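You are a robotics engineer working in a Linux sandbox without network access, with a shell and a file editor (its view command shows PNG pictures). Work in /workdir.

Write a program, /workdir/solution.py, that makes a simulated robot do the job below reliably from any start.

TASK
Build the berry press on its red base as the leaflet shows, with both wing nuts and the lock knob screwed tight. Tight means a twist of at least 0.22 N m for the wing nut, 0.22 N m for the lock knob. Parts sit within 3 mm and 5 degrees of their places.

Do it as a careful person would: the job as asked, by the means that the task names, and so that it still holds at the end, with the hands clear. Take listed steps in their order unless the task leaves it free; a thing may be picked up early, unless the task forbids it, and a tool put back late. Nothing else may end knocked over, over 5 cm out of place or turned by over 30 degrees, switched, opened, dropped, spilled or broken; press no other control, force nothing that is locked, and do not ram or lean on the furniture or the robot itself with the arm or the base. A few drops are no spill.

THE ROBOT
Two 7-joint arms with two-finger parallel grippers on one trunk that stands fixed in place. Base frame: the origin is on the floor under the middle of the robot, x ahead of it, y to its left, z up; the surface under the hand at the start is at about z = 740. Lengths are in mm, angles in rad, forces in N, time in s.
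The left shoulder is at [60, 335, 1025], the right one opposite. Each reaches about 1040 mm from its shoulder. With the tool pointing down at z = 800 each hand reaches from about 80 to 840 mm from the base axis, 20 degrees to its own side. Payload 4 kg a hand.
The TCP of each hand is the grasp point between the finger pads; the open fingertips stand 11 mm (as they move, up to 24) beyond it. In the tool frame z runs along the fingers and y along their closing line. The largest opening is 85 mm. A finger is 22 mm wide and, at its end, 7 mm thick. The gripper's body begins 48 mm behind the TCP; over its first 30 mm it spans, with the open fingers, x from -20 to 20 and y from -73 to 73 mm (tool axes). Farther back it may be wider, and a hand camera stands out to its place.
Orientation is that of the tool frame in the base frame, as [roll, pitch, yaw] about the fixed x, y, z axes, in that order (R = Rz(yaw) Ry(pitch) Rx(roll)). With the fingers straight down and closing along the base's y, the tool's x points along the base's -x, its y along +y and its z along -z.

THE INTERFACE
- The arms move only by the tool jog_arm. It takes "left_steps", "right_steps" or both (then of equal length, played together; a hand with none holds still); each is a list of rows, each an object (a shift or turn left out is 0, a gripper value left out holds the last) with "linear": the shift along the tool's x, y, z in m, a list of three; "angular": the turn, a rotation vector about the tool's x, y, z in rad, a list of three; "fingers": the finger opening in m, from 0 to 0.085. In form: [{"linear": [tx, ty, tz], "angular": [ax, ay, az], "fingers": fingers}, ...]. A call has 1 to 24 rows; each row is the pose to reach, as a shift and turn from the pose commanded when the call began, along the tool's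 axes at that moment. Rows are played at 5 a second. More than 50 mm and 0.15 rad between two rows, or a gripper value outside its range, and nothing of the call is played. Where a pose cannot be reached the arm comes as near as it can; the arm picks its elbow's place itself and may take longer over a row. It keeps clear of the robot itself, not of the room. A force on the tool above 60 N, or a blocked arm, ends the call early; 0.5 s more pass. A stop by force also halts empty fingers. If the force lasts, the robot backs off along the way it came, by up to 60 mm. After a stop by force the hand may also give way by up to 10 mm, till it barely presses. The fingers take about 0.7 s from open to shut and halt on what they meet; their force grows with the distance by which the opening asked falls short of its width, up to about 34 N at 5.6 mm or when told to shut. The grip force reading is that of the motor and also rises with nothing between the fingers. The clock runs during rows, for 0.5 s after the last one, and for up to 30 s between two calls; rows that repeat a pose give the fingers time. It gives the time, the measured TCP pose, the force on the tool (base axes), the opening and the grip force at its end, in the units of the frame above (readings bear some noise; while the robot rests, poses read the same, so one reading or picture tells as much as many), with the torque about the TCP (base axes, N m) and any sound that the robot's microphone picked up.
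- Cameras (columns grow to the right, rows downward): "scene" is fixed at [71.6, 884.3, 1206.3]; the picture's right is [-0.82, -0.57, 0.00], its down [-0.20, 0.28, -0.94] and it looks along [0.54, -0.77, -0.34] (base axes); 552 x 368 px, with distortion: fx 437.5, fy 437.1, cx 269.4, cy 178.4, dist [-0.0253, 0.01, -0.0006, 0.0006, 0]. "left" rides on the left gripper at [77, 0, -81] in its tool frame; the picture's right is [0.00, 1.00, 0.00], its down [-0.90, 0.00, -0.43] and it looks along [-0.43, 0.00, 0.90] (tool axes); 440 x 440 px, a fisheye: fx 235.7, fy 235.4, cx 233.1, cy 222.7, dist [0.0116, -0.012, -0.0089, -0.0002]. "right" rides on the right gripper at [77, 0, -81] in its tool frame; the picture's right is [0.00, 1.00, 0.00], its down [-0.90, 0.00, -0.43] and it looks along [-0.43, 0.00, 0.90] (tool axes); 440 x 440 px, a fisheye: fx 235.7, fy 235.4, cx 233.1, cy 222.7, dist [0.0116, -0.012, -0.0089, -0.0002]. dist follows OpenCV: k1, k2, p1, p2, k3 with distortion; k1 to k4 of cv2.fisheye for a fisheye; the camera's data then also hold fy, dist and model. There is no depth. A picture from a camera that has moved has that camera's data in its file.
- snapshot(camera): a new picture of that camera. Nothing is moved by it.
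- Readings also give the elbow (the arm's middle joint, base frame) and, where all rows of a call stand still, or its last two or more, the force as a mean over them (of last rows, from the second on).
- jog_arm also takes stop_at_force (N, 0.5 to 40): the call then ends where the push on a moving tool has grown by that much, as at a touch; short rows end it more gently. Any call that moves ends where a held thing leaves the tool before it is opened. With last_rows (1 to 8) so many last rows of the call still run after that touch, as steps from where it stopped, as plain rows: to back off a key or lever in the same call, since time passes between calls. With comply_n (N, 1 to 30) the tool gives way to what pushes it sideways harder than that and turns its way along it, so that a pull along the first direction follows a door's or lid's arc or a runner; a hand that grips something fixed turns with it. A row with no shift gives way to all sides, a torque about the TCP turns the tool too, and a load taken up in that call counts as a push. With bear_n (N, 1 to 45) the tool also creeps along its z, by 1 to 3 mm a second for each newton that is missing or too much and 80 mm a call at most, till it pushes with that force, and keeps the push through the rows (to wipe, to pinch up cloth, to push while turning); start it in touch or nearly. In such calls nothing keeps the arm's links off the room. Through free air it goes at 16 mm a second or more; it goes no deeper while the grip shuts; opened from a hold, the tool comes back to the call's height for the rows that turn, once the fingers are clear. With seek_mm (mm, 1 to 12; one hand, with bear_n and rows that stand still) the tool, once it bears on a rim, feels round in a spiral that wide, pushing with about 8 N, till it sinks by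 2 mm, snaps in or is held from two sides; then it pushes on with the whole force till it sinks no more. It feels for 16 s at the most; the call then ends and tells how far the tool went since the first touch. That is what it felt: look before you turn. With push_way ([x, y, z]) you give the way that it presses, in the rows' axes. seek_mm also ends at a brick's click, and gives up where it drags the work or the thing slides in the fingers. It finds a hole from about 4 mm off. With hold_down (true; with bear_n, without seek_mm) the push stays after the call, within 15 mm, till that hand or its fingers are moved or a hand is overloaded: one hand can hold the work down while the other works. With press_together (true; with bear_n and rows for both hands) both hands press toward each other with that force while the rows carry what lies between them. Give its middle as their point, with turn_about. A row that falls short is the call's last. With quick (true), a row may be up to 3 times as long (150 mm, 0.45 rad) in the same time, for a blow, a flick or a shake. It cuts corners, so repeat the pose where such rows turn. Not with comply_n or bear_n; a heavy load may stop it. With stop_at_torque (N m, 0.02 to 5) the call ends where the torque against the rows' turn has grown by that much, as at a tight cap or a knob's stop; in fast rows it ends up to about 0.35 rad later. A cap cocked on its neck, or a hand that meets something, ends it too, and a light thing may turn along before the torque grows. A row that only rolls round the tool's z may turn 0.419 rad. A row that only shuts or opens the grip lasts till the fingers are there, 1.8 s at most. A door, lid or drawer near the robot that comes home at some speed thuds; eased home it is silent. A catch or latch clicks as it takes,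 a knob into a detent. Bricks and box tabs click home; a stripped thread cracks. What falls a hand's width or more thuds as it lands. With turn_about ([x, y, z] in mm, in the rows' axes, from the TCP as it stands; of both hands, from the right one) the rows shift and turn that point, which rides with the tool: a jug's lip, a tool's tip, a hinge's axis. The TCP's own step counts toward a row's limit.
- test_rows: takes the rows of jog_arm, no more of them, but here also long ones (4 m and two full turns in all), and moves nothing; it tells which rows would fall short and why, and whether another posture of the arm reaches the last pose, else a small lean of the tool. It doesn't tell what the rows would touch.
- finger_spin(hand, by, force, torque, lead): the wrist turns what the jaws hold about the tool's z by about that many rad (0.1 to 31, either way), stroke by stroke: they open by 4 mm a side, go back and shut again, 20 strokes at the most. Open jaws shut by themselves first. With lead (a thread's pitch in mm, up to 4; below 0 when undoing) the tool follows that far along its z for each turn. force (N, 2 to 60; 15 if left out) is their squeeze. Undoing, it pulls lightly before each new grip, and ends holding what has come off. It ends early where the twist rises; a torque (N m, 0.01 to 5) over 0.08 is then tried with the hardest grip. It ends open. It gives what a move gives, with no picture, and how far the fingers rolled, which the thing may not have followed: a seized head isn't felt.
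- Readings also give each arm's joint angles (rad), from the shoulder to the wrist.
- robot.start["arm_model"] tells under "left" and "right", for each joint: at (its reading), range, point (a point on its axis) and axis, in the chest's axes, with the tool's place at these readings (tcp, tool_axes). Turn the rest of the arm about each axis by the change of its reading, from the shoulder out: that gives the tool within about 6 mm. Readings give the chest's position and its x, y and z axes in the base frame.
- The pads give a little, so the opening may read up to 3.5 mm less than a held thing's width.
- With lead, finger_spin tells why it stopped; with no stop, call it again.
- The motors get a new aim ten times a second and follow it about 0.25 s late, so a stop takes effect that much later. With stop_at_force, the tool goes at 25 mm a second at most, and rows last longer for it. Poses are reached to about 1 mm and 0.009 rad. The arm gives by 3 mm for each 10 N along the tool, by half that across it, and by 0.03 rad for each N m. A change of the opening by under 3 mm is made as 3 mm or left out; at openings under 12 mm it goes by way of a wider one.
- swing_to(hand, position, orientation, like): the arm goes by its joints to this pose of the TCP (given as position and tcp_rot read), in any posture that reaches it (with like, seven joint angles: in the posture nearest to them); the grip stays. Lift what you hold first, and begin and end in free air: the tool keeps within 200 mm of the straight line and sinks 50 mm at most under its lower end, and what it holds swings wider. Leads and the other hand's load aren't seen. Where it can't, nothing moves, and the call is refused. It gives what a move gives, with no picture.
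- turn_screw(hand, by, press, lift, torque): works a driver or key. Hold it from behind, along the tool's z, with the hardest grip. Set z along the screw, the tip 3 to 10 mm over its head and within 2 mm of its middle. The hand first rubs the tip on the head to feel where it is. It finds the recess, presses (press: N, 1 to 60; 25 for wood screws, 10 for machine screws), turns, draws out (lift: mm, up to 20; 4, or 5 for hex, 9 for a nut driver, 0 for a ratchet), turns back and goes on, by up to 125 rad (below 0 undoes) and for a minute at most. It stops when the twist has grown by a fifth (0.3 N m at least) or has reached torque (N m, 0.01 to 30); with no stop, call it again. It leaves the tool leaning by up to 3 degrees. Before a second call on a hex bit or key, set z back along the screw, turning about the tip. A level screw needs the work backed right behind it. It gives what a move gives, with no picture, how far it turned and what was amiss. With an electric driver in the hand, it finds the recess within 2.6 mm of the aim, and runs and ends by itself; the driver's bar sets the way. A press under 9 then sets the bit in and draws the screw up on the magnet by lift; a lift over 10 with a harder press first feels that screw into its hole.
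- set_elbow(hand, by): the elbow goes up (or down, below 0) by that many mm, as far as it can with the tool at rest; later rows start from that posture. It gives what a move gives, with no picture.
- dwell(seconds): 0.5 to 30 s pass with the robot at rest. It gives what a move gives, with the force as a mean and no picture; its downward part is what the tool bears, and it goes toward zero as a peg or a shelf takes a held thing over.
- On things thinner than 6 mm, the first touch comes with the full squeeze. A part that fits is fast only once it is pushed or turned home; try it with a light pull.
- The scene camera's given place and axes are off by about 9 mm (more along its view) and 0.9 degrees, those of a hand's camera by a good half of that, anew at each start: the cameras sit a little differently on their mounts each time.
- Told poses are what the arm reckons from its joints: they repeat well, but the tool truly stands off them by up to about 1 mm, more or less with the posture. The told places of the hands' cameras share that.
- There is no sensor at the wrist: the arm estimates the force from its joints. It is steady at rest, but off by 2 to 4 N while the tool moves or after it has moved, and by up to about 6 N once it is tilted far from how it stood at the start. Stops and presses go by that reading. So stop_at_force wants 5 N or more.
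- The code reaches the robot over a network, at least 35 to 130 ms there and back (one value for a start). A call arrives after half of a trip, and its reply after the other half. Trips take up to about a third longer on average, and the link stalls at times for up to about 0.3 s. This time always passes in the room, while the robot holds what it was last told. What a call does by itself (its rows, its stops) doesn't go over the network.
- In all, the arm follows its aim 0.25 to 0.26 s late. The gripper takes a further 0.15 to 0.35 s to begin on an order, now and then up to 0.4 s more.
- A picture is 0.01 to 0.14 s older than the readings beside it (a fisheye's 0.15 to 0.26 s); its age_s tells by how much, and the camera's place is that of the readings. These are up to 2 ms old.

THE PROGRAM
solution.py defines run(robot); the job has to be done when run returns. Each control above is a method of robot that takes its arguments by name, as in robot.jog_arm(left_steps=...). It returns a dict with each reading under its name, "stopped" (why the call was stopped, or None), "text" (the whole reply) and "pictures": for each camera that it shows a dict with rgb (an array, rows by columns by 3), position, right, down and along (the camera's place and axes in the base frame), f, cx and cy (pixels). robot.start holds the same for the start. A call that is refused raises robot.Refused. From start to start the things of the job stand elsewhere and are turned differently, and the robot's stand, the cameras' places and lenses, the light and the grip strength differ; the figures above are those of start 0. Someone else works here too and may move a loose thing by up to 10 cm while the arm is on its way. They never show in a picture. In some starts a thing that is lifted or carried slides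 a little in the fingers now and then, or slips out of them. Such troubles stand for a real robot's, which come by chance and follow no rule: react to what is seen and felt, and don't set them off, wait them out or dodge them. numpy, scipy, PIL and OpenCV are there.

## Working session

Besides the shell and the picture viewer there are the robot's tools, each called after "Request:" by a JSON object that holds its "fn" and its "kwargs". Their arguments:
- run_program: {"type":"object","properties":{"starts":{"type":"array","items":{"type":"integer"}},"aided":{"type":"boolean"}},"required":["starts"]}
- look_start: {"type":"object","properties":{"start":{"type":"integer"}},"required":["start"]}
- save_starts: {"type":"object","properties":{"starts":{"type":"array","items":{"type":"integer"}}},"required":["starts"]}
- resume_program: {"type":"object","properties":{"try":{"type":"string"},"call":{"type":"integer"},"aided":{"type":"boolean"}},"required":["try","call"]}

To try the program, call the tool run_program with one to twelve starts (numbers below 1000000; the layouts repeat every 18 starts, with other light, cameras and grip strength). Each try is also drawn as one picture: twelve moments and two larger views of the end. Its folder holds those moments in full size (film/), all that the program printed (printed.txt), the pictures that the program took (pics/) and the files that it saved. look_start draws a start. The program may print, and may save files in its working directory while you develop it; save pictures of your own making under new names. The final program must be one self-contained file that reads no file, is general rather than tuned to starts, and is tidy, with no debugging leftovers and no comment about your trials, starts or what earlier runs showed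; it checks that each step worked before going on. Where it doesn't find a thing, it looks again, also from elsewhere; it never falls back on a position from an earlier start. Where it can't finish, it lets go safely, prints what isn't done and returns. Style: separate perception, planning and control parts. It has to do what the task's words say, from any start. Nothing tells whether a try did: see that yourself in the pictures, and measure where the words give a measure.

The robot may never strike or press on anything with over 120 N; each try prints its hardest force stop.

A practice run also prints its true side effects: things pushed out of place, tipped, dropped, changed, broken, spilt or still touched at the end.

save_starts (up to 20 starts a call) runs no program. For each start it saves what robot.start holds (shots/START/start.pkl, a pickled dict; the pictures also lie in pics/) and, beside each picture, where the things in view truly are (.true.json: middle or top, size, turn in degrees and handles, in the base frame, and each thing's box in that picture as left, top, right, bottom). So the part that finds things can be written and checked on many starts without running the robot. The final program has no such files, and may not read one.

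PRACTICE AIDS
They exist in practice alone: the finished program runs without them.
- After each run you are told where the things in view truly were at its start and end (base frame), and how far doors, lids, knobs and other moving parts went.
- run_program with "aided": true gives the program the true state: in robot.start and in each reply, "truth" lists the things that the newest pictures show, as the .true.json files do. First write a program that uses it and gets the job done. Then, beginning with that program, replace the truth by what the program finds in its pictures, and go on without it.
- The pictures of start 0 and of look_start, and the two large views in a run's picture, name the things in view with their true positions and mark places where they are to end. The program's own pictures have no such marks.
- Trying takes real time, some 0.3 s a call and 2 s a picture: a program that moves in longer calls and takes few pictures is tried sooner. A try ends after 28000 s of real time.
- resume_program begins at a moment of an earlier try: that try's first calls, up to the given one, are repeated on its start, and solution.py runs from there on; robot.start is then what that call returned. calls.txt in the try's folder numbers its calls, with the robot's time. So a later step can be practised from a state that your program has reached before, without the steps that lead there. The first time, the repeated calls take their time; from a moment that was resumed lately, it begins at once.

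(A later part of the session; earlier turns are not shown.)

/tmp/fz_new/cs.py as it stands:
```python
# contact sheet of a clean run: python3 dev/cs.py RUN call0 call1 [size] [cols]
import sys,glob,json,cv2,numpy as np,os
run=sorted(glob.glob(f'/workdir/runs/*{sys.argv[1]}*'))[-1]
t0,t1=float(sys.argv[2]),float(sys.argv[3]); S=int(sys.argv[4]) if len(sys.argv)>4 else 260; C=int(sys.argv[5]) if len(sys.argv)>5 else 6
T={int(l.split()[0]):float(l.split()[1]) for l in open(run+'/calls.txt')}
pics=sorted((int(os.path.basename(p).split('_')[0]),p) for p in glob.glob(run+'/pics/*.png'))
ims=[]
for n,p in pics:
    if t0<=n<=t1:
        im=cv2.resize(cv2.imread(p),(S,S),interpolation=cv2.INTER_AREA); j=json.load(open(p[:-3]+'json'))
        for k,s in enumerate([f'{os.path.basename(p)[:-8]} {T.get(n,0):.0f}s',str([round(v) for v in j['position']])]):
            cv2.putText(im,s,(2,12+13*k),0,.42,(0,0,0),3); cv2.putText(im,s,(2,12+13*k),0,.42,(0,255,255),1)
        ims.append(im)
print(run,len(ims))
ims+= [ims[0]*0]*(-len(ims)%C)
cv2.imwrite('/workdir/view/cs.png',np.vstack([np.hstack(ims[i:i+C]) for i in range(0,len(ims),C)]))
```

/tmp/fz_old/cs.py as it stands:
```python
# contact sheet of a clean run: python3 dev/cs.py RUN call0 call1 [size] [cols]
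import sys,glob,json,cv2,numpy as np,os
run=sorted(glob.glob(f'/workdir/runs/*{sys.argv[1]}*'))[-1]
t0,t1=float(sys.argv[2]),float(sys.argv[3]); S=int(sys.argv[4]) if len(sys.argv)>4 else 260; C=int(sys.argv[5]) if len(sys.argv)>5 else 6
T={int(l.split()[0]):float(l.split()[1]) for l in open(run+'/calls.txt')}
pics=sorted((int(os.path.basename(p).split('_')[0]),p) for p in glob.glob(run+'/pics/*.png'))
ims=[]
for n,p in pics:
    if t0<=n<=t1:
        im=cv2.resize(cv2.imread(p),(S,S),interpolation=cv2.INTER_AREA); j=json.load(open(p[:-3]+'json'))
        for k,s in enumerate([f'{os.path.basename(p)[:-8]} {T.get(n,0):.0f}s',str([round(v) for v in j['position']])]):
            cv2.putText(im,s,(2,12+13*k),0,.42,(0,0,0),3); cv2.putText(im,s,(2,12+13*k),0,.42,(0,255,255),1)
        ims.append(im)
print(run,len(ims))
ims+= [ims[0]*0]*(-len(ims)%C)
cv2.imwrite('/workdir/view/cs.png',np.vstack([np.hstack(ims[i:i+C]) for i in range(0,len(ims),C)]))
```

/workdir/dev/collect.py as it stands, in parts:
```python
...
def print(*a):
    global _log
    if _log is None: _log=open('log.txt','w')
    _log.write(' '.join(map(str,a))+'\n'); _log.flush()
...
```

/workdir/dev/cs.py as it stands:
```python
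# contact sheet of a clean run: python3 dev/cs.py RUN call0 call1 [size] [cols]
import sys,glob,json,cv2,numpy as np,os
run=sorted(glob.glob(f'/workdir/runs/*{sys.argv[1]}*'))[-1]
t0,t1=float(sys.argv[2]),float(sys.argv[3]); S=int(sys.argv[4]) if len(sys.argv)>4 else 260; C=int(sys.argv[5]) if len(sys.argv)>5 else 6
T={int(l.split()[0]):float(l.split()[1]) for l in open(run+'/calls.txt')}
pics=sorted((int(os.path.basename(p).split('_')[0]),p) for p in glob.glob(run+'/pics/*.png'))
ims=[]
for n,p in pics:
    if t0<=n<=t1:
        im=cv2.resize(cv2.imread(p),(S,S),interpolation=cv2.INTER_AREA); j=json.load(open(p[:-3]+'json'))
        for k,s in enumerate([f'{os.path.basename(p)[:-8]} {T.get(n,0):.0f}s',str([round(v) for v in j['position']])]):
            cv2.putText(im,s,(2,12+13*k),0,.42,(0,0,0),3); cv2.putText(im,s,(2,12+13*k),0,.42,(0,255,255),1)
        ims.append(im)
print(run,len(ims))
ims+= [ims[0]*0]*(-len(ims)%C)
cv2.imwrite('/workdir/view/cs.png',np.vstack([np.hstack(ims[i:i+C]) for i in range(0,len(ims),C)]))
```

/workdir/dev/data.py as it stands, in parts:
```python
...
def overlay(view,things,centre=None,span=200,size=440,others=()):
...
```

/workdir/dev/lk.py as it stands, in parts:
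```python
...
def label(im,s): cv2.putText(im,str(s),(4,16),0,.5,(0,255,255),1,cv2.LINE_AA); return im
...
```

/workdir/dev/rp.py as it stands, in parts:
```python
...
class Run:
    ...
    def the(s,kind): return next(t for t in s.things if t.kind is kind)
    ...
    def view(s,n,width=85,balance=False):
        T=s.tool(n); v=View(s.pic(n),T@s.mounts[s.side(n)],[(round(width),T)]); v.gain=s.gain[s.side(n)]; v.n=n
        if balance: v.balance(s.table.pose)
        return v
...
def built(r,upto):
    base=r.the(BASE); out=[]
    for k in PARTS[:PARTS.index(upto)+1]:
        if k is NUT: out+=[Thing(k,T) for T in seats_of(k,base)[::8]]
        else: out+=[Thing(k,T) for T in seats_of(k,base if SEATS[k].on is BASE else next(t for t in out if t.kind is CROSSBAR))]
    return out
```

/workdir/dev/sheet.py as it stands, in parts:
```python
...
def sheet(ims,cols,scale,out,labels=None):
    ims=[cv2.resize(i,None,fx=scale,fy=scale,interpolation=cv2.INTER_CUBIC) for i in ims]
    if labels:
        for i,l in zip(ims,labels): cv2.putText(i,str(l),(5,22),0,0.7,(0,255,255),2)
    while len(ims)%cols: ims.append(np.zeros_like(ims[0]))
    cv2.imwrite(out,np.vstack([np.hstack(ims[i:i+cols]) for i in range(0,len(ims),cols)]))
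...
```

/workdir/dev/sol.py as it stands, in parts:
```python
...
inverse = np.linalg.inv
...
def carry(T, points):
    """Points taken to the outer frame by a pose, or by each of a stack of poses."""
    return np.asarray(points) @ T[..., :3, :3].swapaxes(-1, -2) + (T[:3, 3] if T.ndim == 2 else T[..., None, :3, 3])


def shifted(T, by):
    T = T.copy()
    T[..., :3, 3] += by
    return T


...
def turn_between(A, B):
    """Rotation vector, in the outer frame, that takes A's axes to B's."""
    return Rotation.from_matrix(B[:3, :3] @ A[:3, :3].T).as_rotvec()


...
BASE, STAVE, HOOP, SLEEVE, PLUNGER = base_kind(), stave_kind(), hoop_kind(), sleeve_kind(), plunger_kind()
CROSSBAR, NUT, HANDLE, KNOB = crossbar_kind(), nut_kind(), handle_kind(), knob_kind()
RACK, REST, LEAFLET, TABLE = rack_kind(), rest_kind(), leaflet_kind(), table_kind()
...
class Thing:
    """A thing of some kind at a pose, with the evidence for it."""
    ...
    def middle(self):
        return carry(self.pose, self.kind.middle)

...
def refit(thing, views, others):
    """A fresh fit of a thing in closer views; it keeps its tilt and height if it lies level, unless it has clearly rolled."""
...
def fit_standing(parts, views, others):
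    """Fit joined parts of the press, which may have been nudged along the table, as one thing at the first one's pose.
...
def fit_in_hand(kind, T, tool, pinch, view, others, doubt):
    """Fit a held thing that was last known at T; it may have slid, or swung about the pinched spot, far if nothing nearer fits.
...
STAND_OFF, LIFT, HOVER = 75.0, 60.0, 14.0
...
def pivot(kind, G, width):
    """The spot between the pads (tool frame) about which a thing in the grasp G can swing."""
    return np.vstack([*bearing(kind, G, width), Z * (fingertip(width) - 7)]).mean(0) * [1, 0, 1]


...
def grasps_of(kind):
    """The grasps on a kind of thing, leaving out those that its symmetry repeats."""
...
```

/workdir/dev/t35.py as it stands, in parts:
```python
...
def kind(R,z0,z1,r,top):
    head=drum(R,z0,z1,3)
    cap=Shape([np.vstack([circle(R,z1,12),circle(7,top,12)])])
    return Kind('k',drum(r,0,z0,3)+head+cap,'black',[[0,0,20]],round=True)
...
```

View /workdir/view/cs.png

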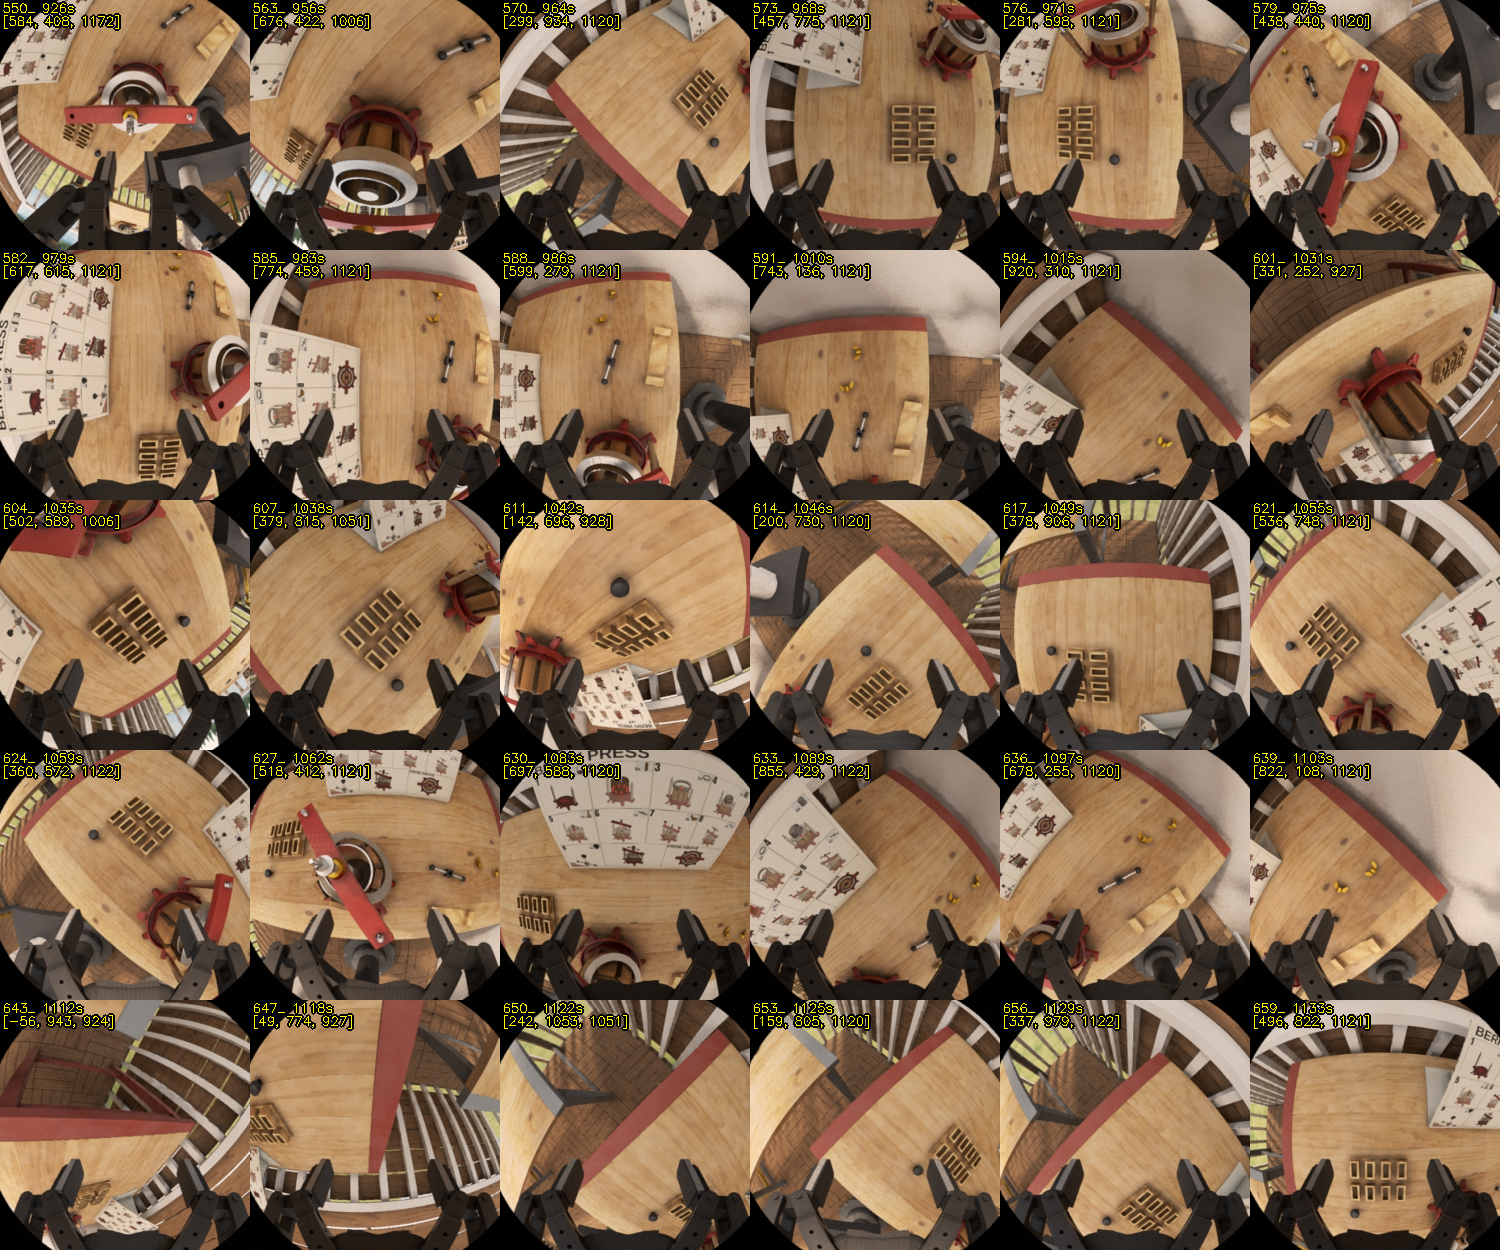

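```bash
cd /workdir/dev; cat > g2.py <<'EOF'
from rp import *
r=Run('030_start4084'); print([(t.kind.name,t.middle.round()) for t in r.things if t.kind in(BASE,CROSSBAR)])
base=r.the(BASE); print(base.pose)
for n in (504,514,517,523,526,533,536,541):
    T=r.tool(n); print(n,T[:3,3],Rotation.from_matrix(T[:3,:3]).as_euler('xyz',degrees=True))
fitted=built(r,PLUNGER)
others=[t for t in r.things if t.kind in (LEAFLET,RACK,REST,HANDLE,NUT,KNOB)]
bar=r.the(CROSSBAR)
v=r.view(504,30); b=refit(bar,[v],others); print('bar',b.middle,b.support)
G=grasps_of(CROSSBAR); 
T=shifted(r.tool(514),-Z*(LIFT+3)); held=inverse(T)@b.pose; print(held)
ims=[]
for n in (514,517,523,526,533,536):
    tool=r.tool(n); v=r.view(n,10)
    pinch=carry(tool,pivot(CROSSBAR,inverse(held),10))
    t=fit_in_hand(CROSSBAR,tool@held,tool,pinch,v,others+fitted+[base],0.4 if n>514 else 2.5)
    print(n,'hand',round(t.support,2),round(t.shown,2),(t.middle-carry(tool@held,CROSSBAR.middle))@tool[:3,:3],np.degrees(turn_between(tool@held,t.pose))@tool[:3,:3], 'mid',t.middle)
    held=inverse(tool)@t.pose
    f=fit_standing([base],[v],others+fitted+[t]); print('   base',round(f.support,2),round(f.shown,2),(f.pose-base.pose)[:3,3],np.degrees(turn_between(base.pose,f.pose)))
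    ims.append(label(overlay(v,[t,Thing(BASE,f.pose)],size=660,others=fitted),n))
sheet(ims,3,'a')
EOF
python3 g2.py
```

```text
[('base', array([483., 464., 849.])), ('crossbar', array([654., 195., 793.]))]
[[ -0.24   0.97  -0.   493.2 ]
 [ -0.97  -0.24   0.   461.36]
 [ -0.     0.     1.   740.  ]
 [  0.     0.     0.     1.  ]]
504 [670.39 190.46 909.97] [-172.75   -5.14   51.08]
514 [667.87 203.13 900.61] [-172.64   -4.8    51.11]
517 [ 484.39  465.92 1052.81] [179.35 -36.02 -14.27]
523 [ 482.98  455.53 1026.12] [-174.28  -36.89  -19.63]
526 [ 482.5   456.05 1051.76] [-174.73  -36.93  -19.32]
533 [ 486.48  453.91 1040.72] [177.95 -40.65 -14.46]
536 [ 486.44  455.06 1066.05] [177.64 -40.48 -14.32]
541 [ 440.17  470.24 1122.55] [177.63 -40.5  -14.31]
bar [653.61 194.36 793.41] 0.6867066378781219
[[  0.    -0.81   0.59 -48.43]
 [ -1.     0.     0.01  -0.36]
 [ -0.01  -0.59  -0.81  83.19]
 [  0.     0.     0.     1.  ]]
514 hand 0.8 0.68 [-0.08  0.84  0.61] [ 0.02 -0.43  0.04] mid [654.18 193.86 855.69]
   base 0.68 0.24 [-1.43  0.87  0.17] [ 0.03 -0.09 -0.2 ]
517 hand 0.79 0.67 [0.06 0.19 0.08] [-0.24  0.18 -0.05] mid [ 493.73  462.04 1005.98]
   base 0.39 0.02 [ 1.36 -0.31  0.01] [ 0.   -0.   -0.27]
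523 hand 0.78 0.62 [-0.49 -0.65 -0.94] [ 2.99 -1.46  0.32] mid [493.42 456.02 980.04]
   base 0.75 0.03 [-1.24 -0.46 -0.08] [0.   0.02 0.32]
526 hand 0.57 0.68 [-5.09 -1.23  7.76] [-0.45 -1.09  0.36] mid [493.99 457.92 996.52]
   base 0.53 0.01 [ 0.72 -0.75  0.02] [-0.    0.   -0.14]
533 hand 0.49 0.63 [-5.34 -0.57  0.28] [-0.48 -6.55  0.91] mid [496.21 451.05 982.33]
   base 0.68 0.01 [-0.12  1.9   0.1 ] [0.01 0.   0.14]
536 hand 0.2 0.64 [-0.77  0.54 -0.19] [-0.7  -0.2   0.56] mid [ 495.1   451.67 1007.29]
   base 0.63 0.01 [ 1.86 -1.74  0.  ] [-0.01 -0.01 -0.02]
```

View /workdir/view/a.png

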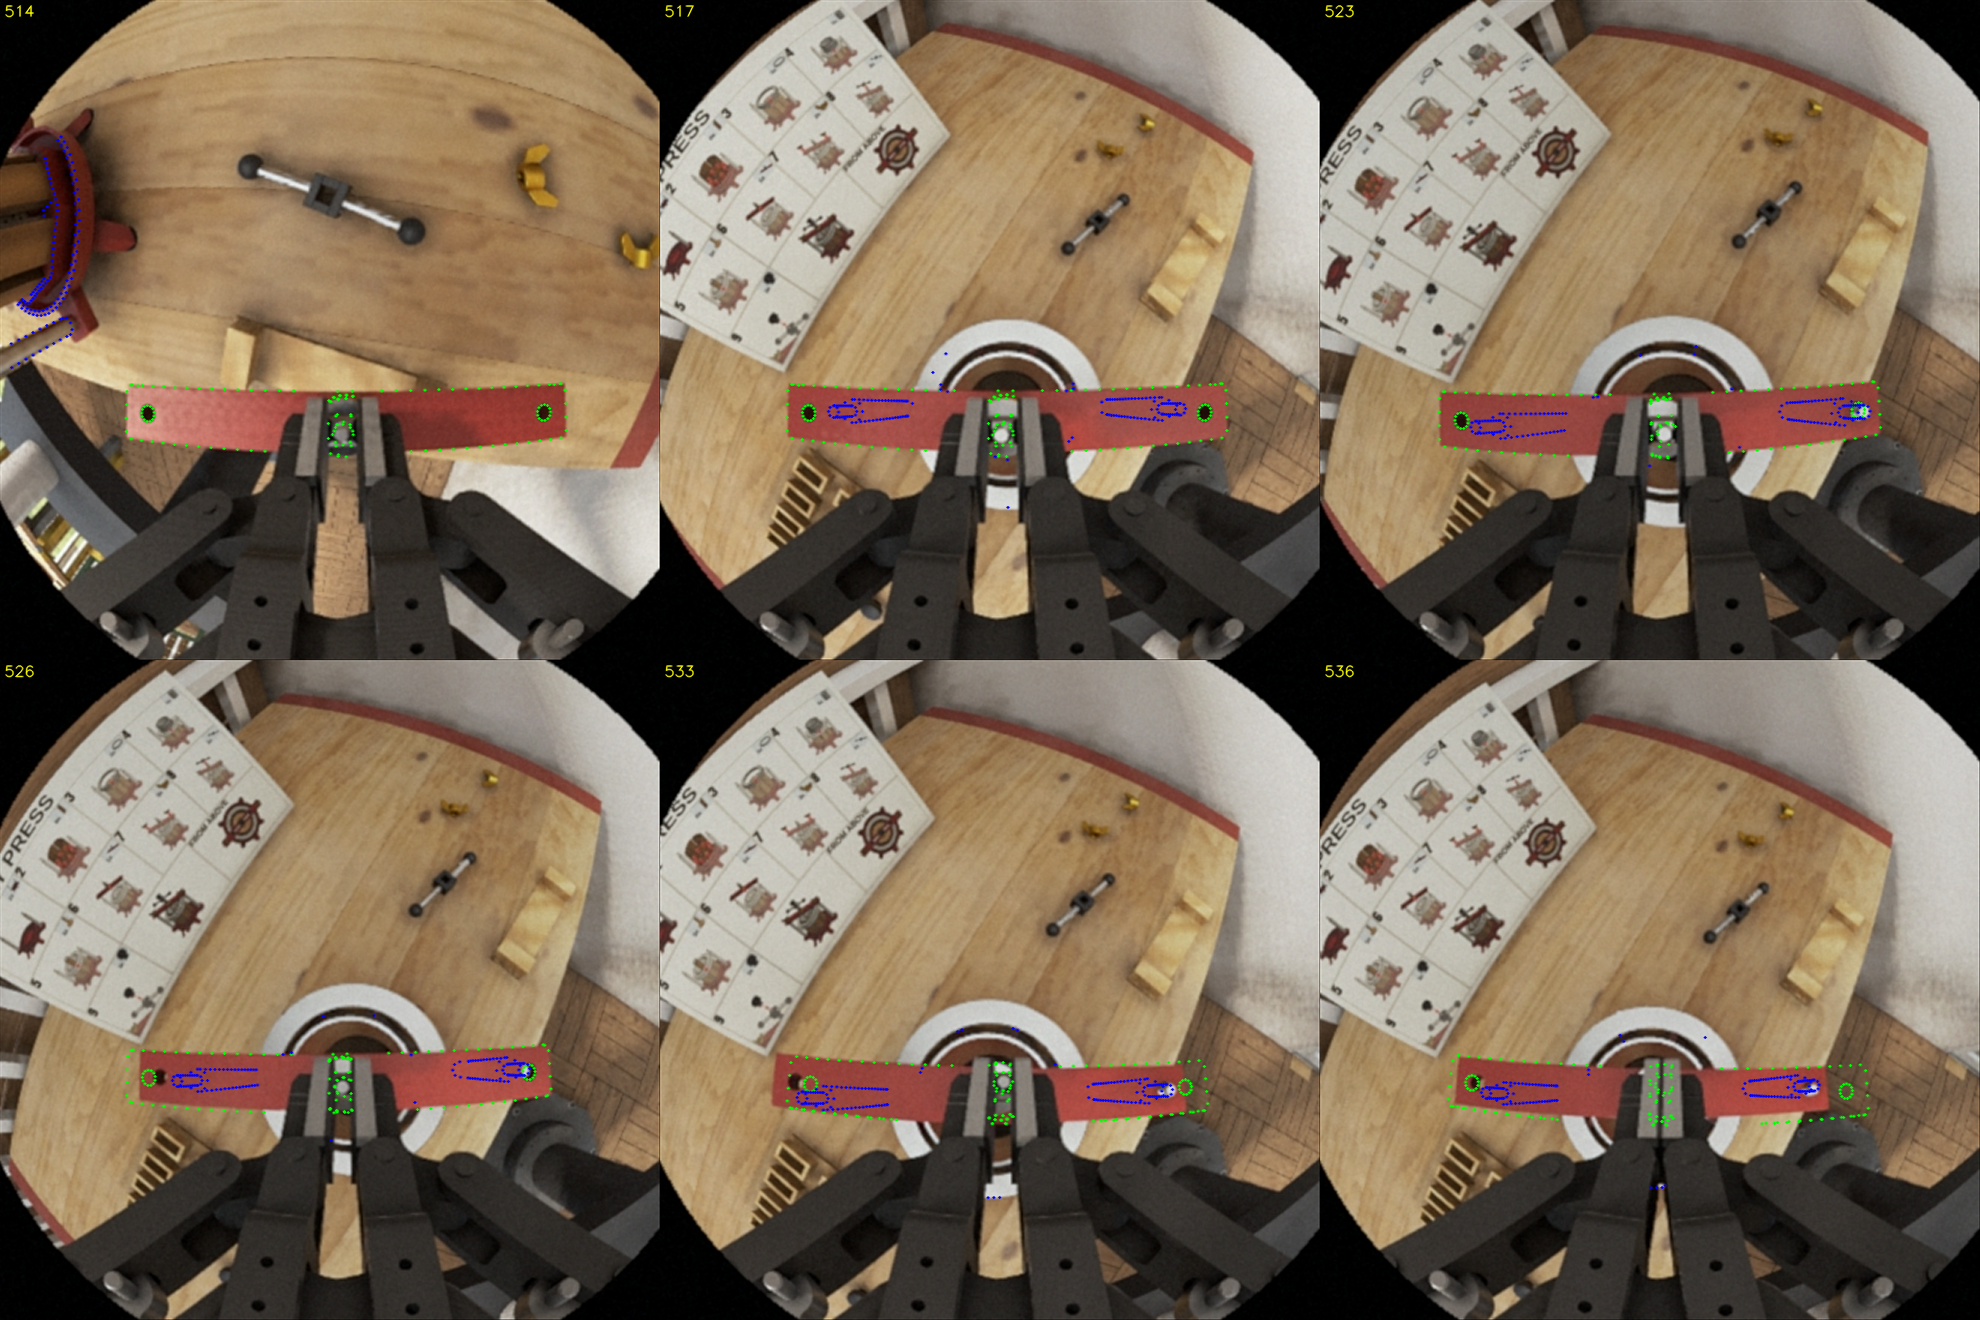

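```bash
cd /workdir; ls runs/030_start4076/pics/*.png | sed 's/.*\///; s/_.*//' | sort -n | tr '\n' ' '; echo; ls runs/030_start4083/pics/*.png | sed 's/.*\///; s/_.*//' | sort -n | tr '\n' ' '; echo; sed -n 1,135p src/b_models.py
```

```text
000 000 000 008 011 015 018 022 028 031 035 038 042 045 049 054 057 061 065 069 073 076 080 085 097 102 107 113 123 128 135 139 148 153 156 162 167 172 181 185 188 193 199 203 213 218 221 226 231 236 245 249 252 257 262 267 276 280 283 288 293 298 307 310 314 319 324 327 337 340 347 356 369 372 376 384 393 396 399 412 415 418 433 436 439 469 474 477 487 490 497 500 509 513 516 521 526 530 539 544 549 554 557 566 569 576 581 585 594 597 604 609 612 621 624 629 634 639 648 651 655 660 664 759 763 772 775 780 785 788 880 884 894 897 902 907 910 919 923 929 934 937 940 943 948 952 955 958 961 964 967 970 974 977 980 983 986 990 995 998 1001 1007 1010 1013 1016 1019 1022 1025 1029 1032 1035 1038 1041 1044 1049 1052 1057 1060 1063 1066 1069 1072 1075 1078 1082 1085 1088 1091 1094 1098 1104 1107 1110 1113 1116 1119 1122 1125 1128 1132 1135 1138 1141 1144 1147 1151 1155 1160 1163 1166 1169 1172 1175 1178 1181 1185 1188 1191 1194 1197 1200 1204 1207 1213 1216 1219 1222 1225 1228 1231 1234 1238 1241 1244 1247 1250 1253 1257 1260 1263 1266 
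000 000 000 008 011 015 019 022 026 031 035 039 042 046 049 053 058 062 066 070 074 084 088 091 097 103 107 117 120 124 129 135 143 153 158 161 174 180 185 195 202 206 211 216 220 229 237 241 246 251 255 264 269 272 277 282 288 297 301 304 309 314 319 328 331 339 343 352 357 360 365 370 373 383 387 392 397 402 411 414 420 425 429 438 441 447 453 456 465 469 474 480 485 494 504 508 513 517 610 613 622 628 632 635 639 642 645 648 651 654 658 661 664 668 671 674 678 681 684 688 691 695 698 701 705 708 711 714 717 720 723 726 730 734 739 742 745 748 751 754 757 760 764 767 771 774 777 781 785 788 791 794 797 800 803 806 809 813 817 820 823 826 829 832 836 839 844 847 851 854 857 860 864 867 870 873 876 879 882 886 890 893 897 900 903 906 909 912 915 918 922 925 928 931 934 938 942 946 949 952 


# ======================================================================================
# Models: the parts of the press, the things around it and the gripper (mm)
# ======================================================================================

TABLE_Z = 740.0
TABLE_HALF = np.array([350.0, 609.0])
SLOT_RADIUS, SLOT_TOP, FLOOR = 57.0, 63.0, 40.0
POST_X, POST_SHOULDER, POST_TOP = 106.0, 190.0, 218.0
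BAR_HEIGHT = POST_SHOULDER - 16
NUT_ROLL, NUT_PITCH = 0.36, 0.58  # how far a nut on its side rolls till one wing meets the table, or tips till both do
WING_TIPS = np.array([[-21.8, 0, 20.7], [21.8, 0, 20.7]])
HALF_TURN = pose(turn=Z * np.pi)


class Kind:
    """A sort of thing: its shape, its colour at the `core` points (or on a `cap` that shows while it stands),
    how it can lie on the table (`rests`) or on other things (`leans`), and the poses of itself that
    look the same (`twins`; `round` about z) or much alike (`mistakes`)."""

    def __init__(self, name, shape, tint, core, rests=((0, 0, 0),), leans=(), twins=(), mistakes=(), round=False, cap=None):
        self.name, self.shape, self.tint, self.mistakes, self.round, self.cap = name, shape, tint, mistakes, round, cap
        self.core = np.reshape(core, (-1, 3)).astype(float)
        self.corners = np.vstack(shape.solids)
        self.low, self.high = self.corners.min(0), self.corners.max(0)
        self.middle = (self.low + self.high) / 2
        self.radius = norm(self.corners - self.middle).max()
        self.skin = np.vstack([self.corners, shape.marks[:, :3], shape.outline(np.array([1e4, 0, 0]))[0]])
        self.twins = [np.eye(4)] + list(twins)
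        self.rests = [self.laid(pose(turn=turn)) for turn in rests]
        self.leans = [shifted(self.laid(pose(turn=turn) @ self.rests[0]), Z * up) for turn, up in leans]

    def laid(self, T):
        """The pose T with the thing's middle over the origin and its lowest point at z = 0."""
        middle = carry(T, self.middle)
        return shifted(T, [-middle[0], -middle[1], -carry(T, self.corners)[:, 2].min()])

    def tinted(self, T):
        """The points at which the thing shows its colour in the pose T."""
        if self.tint is None or self.cap is not None and T[2, 2] < 0.5:
            return np.zeros((0, 3))
        return carry(T, self.core if self.cap is None else self.cap)


def lattice(xs, ys, zs):
    return np.stack(np.meshgrid(xs, ys, zs), -1).reshape(-1, 3)


def along_x(shape, z):
    return shape.moved(pose([0, 0, z], Y * np.pi / 2))


def base_kind():
    tan = np.tan(np.pi / 8)
    side = [[[r, s * r * tan, z] for r, s in ((47.4, -1), (47.4, 1), (67.2, 1), (67.2, -1))] for z in (FLOOR, SLOT_TOP)]
    slot = (Shape([np.vstack(side)]) + lines(side[1][:2]) + lines(side[1][2:])
            + lines(oblong(50.7, 63.2, -18.3, 18.3, SLOT_TOP), 5, True))
    tray = drum(87, 33, FLOOR, sides=24).plain() + tube(82.7, 87, FLOOR, 52) + ring(82.7, 52, 8) + ring(87, 52, 8)
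    post = drum(8, 50, POST_SHOULDER, 8) + drum(3.6, POST_SHOULDER, POST_TOP, 3)
    post = post.moved(pose([POST_X, 0, 0])) + box(84, 122, -14, 14, 30, 50).plain()
    leg = Shape([np.vstack([circle(10.5, 0, 8) + 97 * X, oblong(57, 79, -10, 10, 33)])]).moved(pose(turn=Z * np.pi / 4))
    lip = np.array([[-16, -84, 38], [-9, -109, 37], [9, -109, 37], [16, -84, 38]], float)
    spout = Shape([np.vstack([lip, lip - 6 * Z])]) + lines(lip)
    core = np.vstack([circle(65, 60, 8), lattice([-118, -94, 94, 118], [-9, 9], [45]), lattice([-5, 5], [-104, -96], [35])])
    shape = slot.repeated(8) + tray + post.repeated(2) + leg.repeated(4) + spout
    return Kind('base', shape, 'red', core)


def stave_kind():
    body = [oblong(-6, 6, -18, 18, z) for z in (-53.5, 53.5)]
    ends = [oblong(-4, 4, -16, 16, z) for z in (-57.5, 57.5)]
    shape = Shape([np.vstack(body + ends)]) + lines(ends[0], 5, True) + lines(ends[1], 5, True)
    shape = sum((lines(pair) for pair in zip(*body)), shape + lines(body[0], 7, True) + lines(body[1], 7, True))
    over = pose(turn=X * np.pi)
    leans = [(Y * 0.13, 0), (Y * 0.27, 0), (Y * 0.43, 0), (X * 0.4, 0), (X * 0.9, 0),
             (Y * 0, 12), (Y * 0.15, 12), (Y * 0, 23), (Y * 0, 32)]
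    return Kind('stave', shape, 'oak', lattice([0], [-11, 11], np.linspace(-48, 48, 6)),
                rests=[Y * np.pi / 2, X * np.pi / 2, (0, 0, 0)], leans=leans, twins=[HALF_TURN, over, over @ HALF_TURN],
                mistakes=[pose(turn=Z * roll) for roll in (-0.5, 0.5)] + [pose(Z * by) for by in (-14, 14)])


def hoop_kind():
    shape = (tube(54.5, 71.5, 19, 23, 24) + tube(69, 72.3, 0, 19, 24)
             + ring(54.5, 23) + ring(71.5, 23) + ring(72.3, 0, 10))
    return Kind('hoop', shape, 'steel', circle(63, 22, 12), leans=[(Y * 0.12, 0), (Y * 0.3, 0), (Y * 0, 32)], round=True)


def sleeve_kind():
    wall = drum(46.5, 0, 125)
    shape = tube(43, 46.5, 0, 125, 24) + Shape(marks=wall.marks, rounds=wall.rounds) + ring(43, 125) + ring(43, 0)
    return Kind('sleeve', shape, None, np.vstack([circle(44.7, z, 6) for z in (5, 120)]), rests=[(0, 0, 0), Y * np.pi / 2],
                twins=[pose(Z * 125, X * np.pi)], round=True)


def plunger_kind():
    stem = drum(15.3, 15, 125)
    shape = drum(41.7, 0, 15, sides=24) + Shape(stem.solids, rounds=stem.rounds) + drum(16, 125, 128, 3)
    core = np.vstack([circle(25, 8, 6), lattice([0], [0], [35, 65, 95, 120])])
    return Kind('plunger', shape, 'steel', core, rests=[(0, 0, 0), Y * 1.8], leans=[(Y * 1.57, 0), (Y * 1.3, 0)],
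                mistakes=[pose(Z * by) for by in (-36, -24, -12, 12, 24, 36)], round=True, cap=circle(7, 128, 4))


def crossbar_kind():
    holes = ring(4.3, 31, 2).moved(pose([POST_X, 0, 0])).repeated(2)
    spindle = (drum(7, 0, 16) + drum(13, 31, 41, 3) + drum(7, 41, 66) + drum(11, 66, 70, 3)
               + box(-5, 5, -5, 5, 70, 85) + drum(3, 85, 99, 3))
    core = lattice([-90, -65, -40, 40, 65, 90, -117, 117], [-7, 7], [25])
    return Kind('crossbar', box(-121, 121, -15, 15, 16, 31, 7) + holes + spindle, 'red', core,
                rests=[(0, 0, 0), X * np.pi / 2], twins=[HALF_TURN],
                leans=[(X * 0, 10), (X * 0.25, 6), (X * 0.6, 0), (Y * 0.13, 0)],
                mistakes=[turned(np.eye(4), X * k * np.pi / 4, 23.5 * Z) for k in range(1, 8)])


def nut_kind():
    outline = [(8.6, 3.4), (18.5, 8.1), (21.8, 20.7), (16.8, 24.5), (8.4, 13)]
    faces = [[[x, y, z] for x, z in outline] for y in (-1.7, 1.7)]
    wing = Shape([np.vstack(faces)]) + lines(faces[0], 2.5) + lines(faces[1], 2.5)
    shape = drum(9.2, 0, 13, 2.5, 16) + ring(4.5, 0, 2.5) + ring(4.5, 13, 2.5) + wing.repeated(2)
    core = [[x * s, 0, z] for x, z in ((5, 3), (6, 9), (13, 10), (16, 14), (17, 19)) for s in (-1, 1)]
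    on_side = [(pose(turn=X * np.pi / 2) @ pose(turn=Z * roll))[:3, :3] for roll in (0, NUT_ROLL, -NUT_ROLL)]
    return Kind('wing nut', shape, 'brass', core, rests=[*on_side, (0, 0, 0), X * np.pi, X * (np.pi / 2 + NUT_PITCH)], twins=[HALF_TURN])


def handle_kind():
    rod = along_x(drum(3.8, 11.5, 50), 9.25)
    arm = Shape(rod.solids, rounds=rod.rounds) + ball(9, [58, 0, 9.25])
    hole = lines(oblong(-5.2, 5.2, -5.2, 5.2, 0), 3, True) + lines(oblong(-5.2, 5.2, -5.2, 5.2, 18.5), 3, True)
    core = np.vstack([lattice([-8, 8], [-8, 8], [12]), lattice([-61, -55, 55, 61], [-3, 3], [9.25])])
    over = pose([0, 0, 18.5], X * np.pi)
    return Kind('handle', box(-11.5, 11.5, -11.5, 11.5, 0, 18.5, 4) + hole + arm.repeated(2), 'black', core,
                rests=[(0, 0, 0), X * np.pi / 2], leans=[(Y * 0.1, 0), (Y * 0.3, 0), (Y * 0, 32)],
                twins=[HALF_TURN, over, over @ HALF_TURN])
```

```bash
cd /workdir; python3 dev/cs.py 030_start4076 890 960 300 5; cp view/cs.png view/a.png; python3 dev/cs.py 030_start4083 480 645 300 5; cp view/cs.png view/b.png
```

```text
/workdir/runs/030_start4076 16
/workdir/runs/030_start4083 16
```

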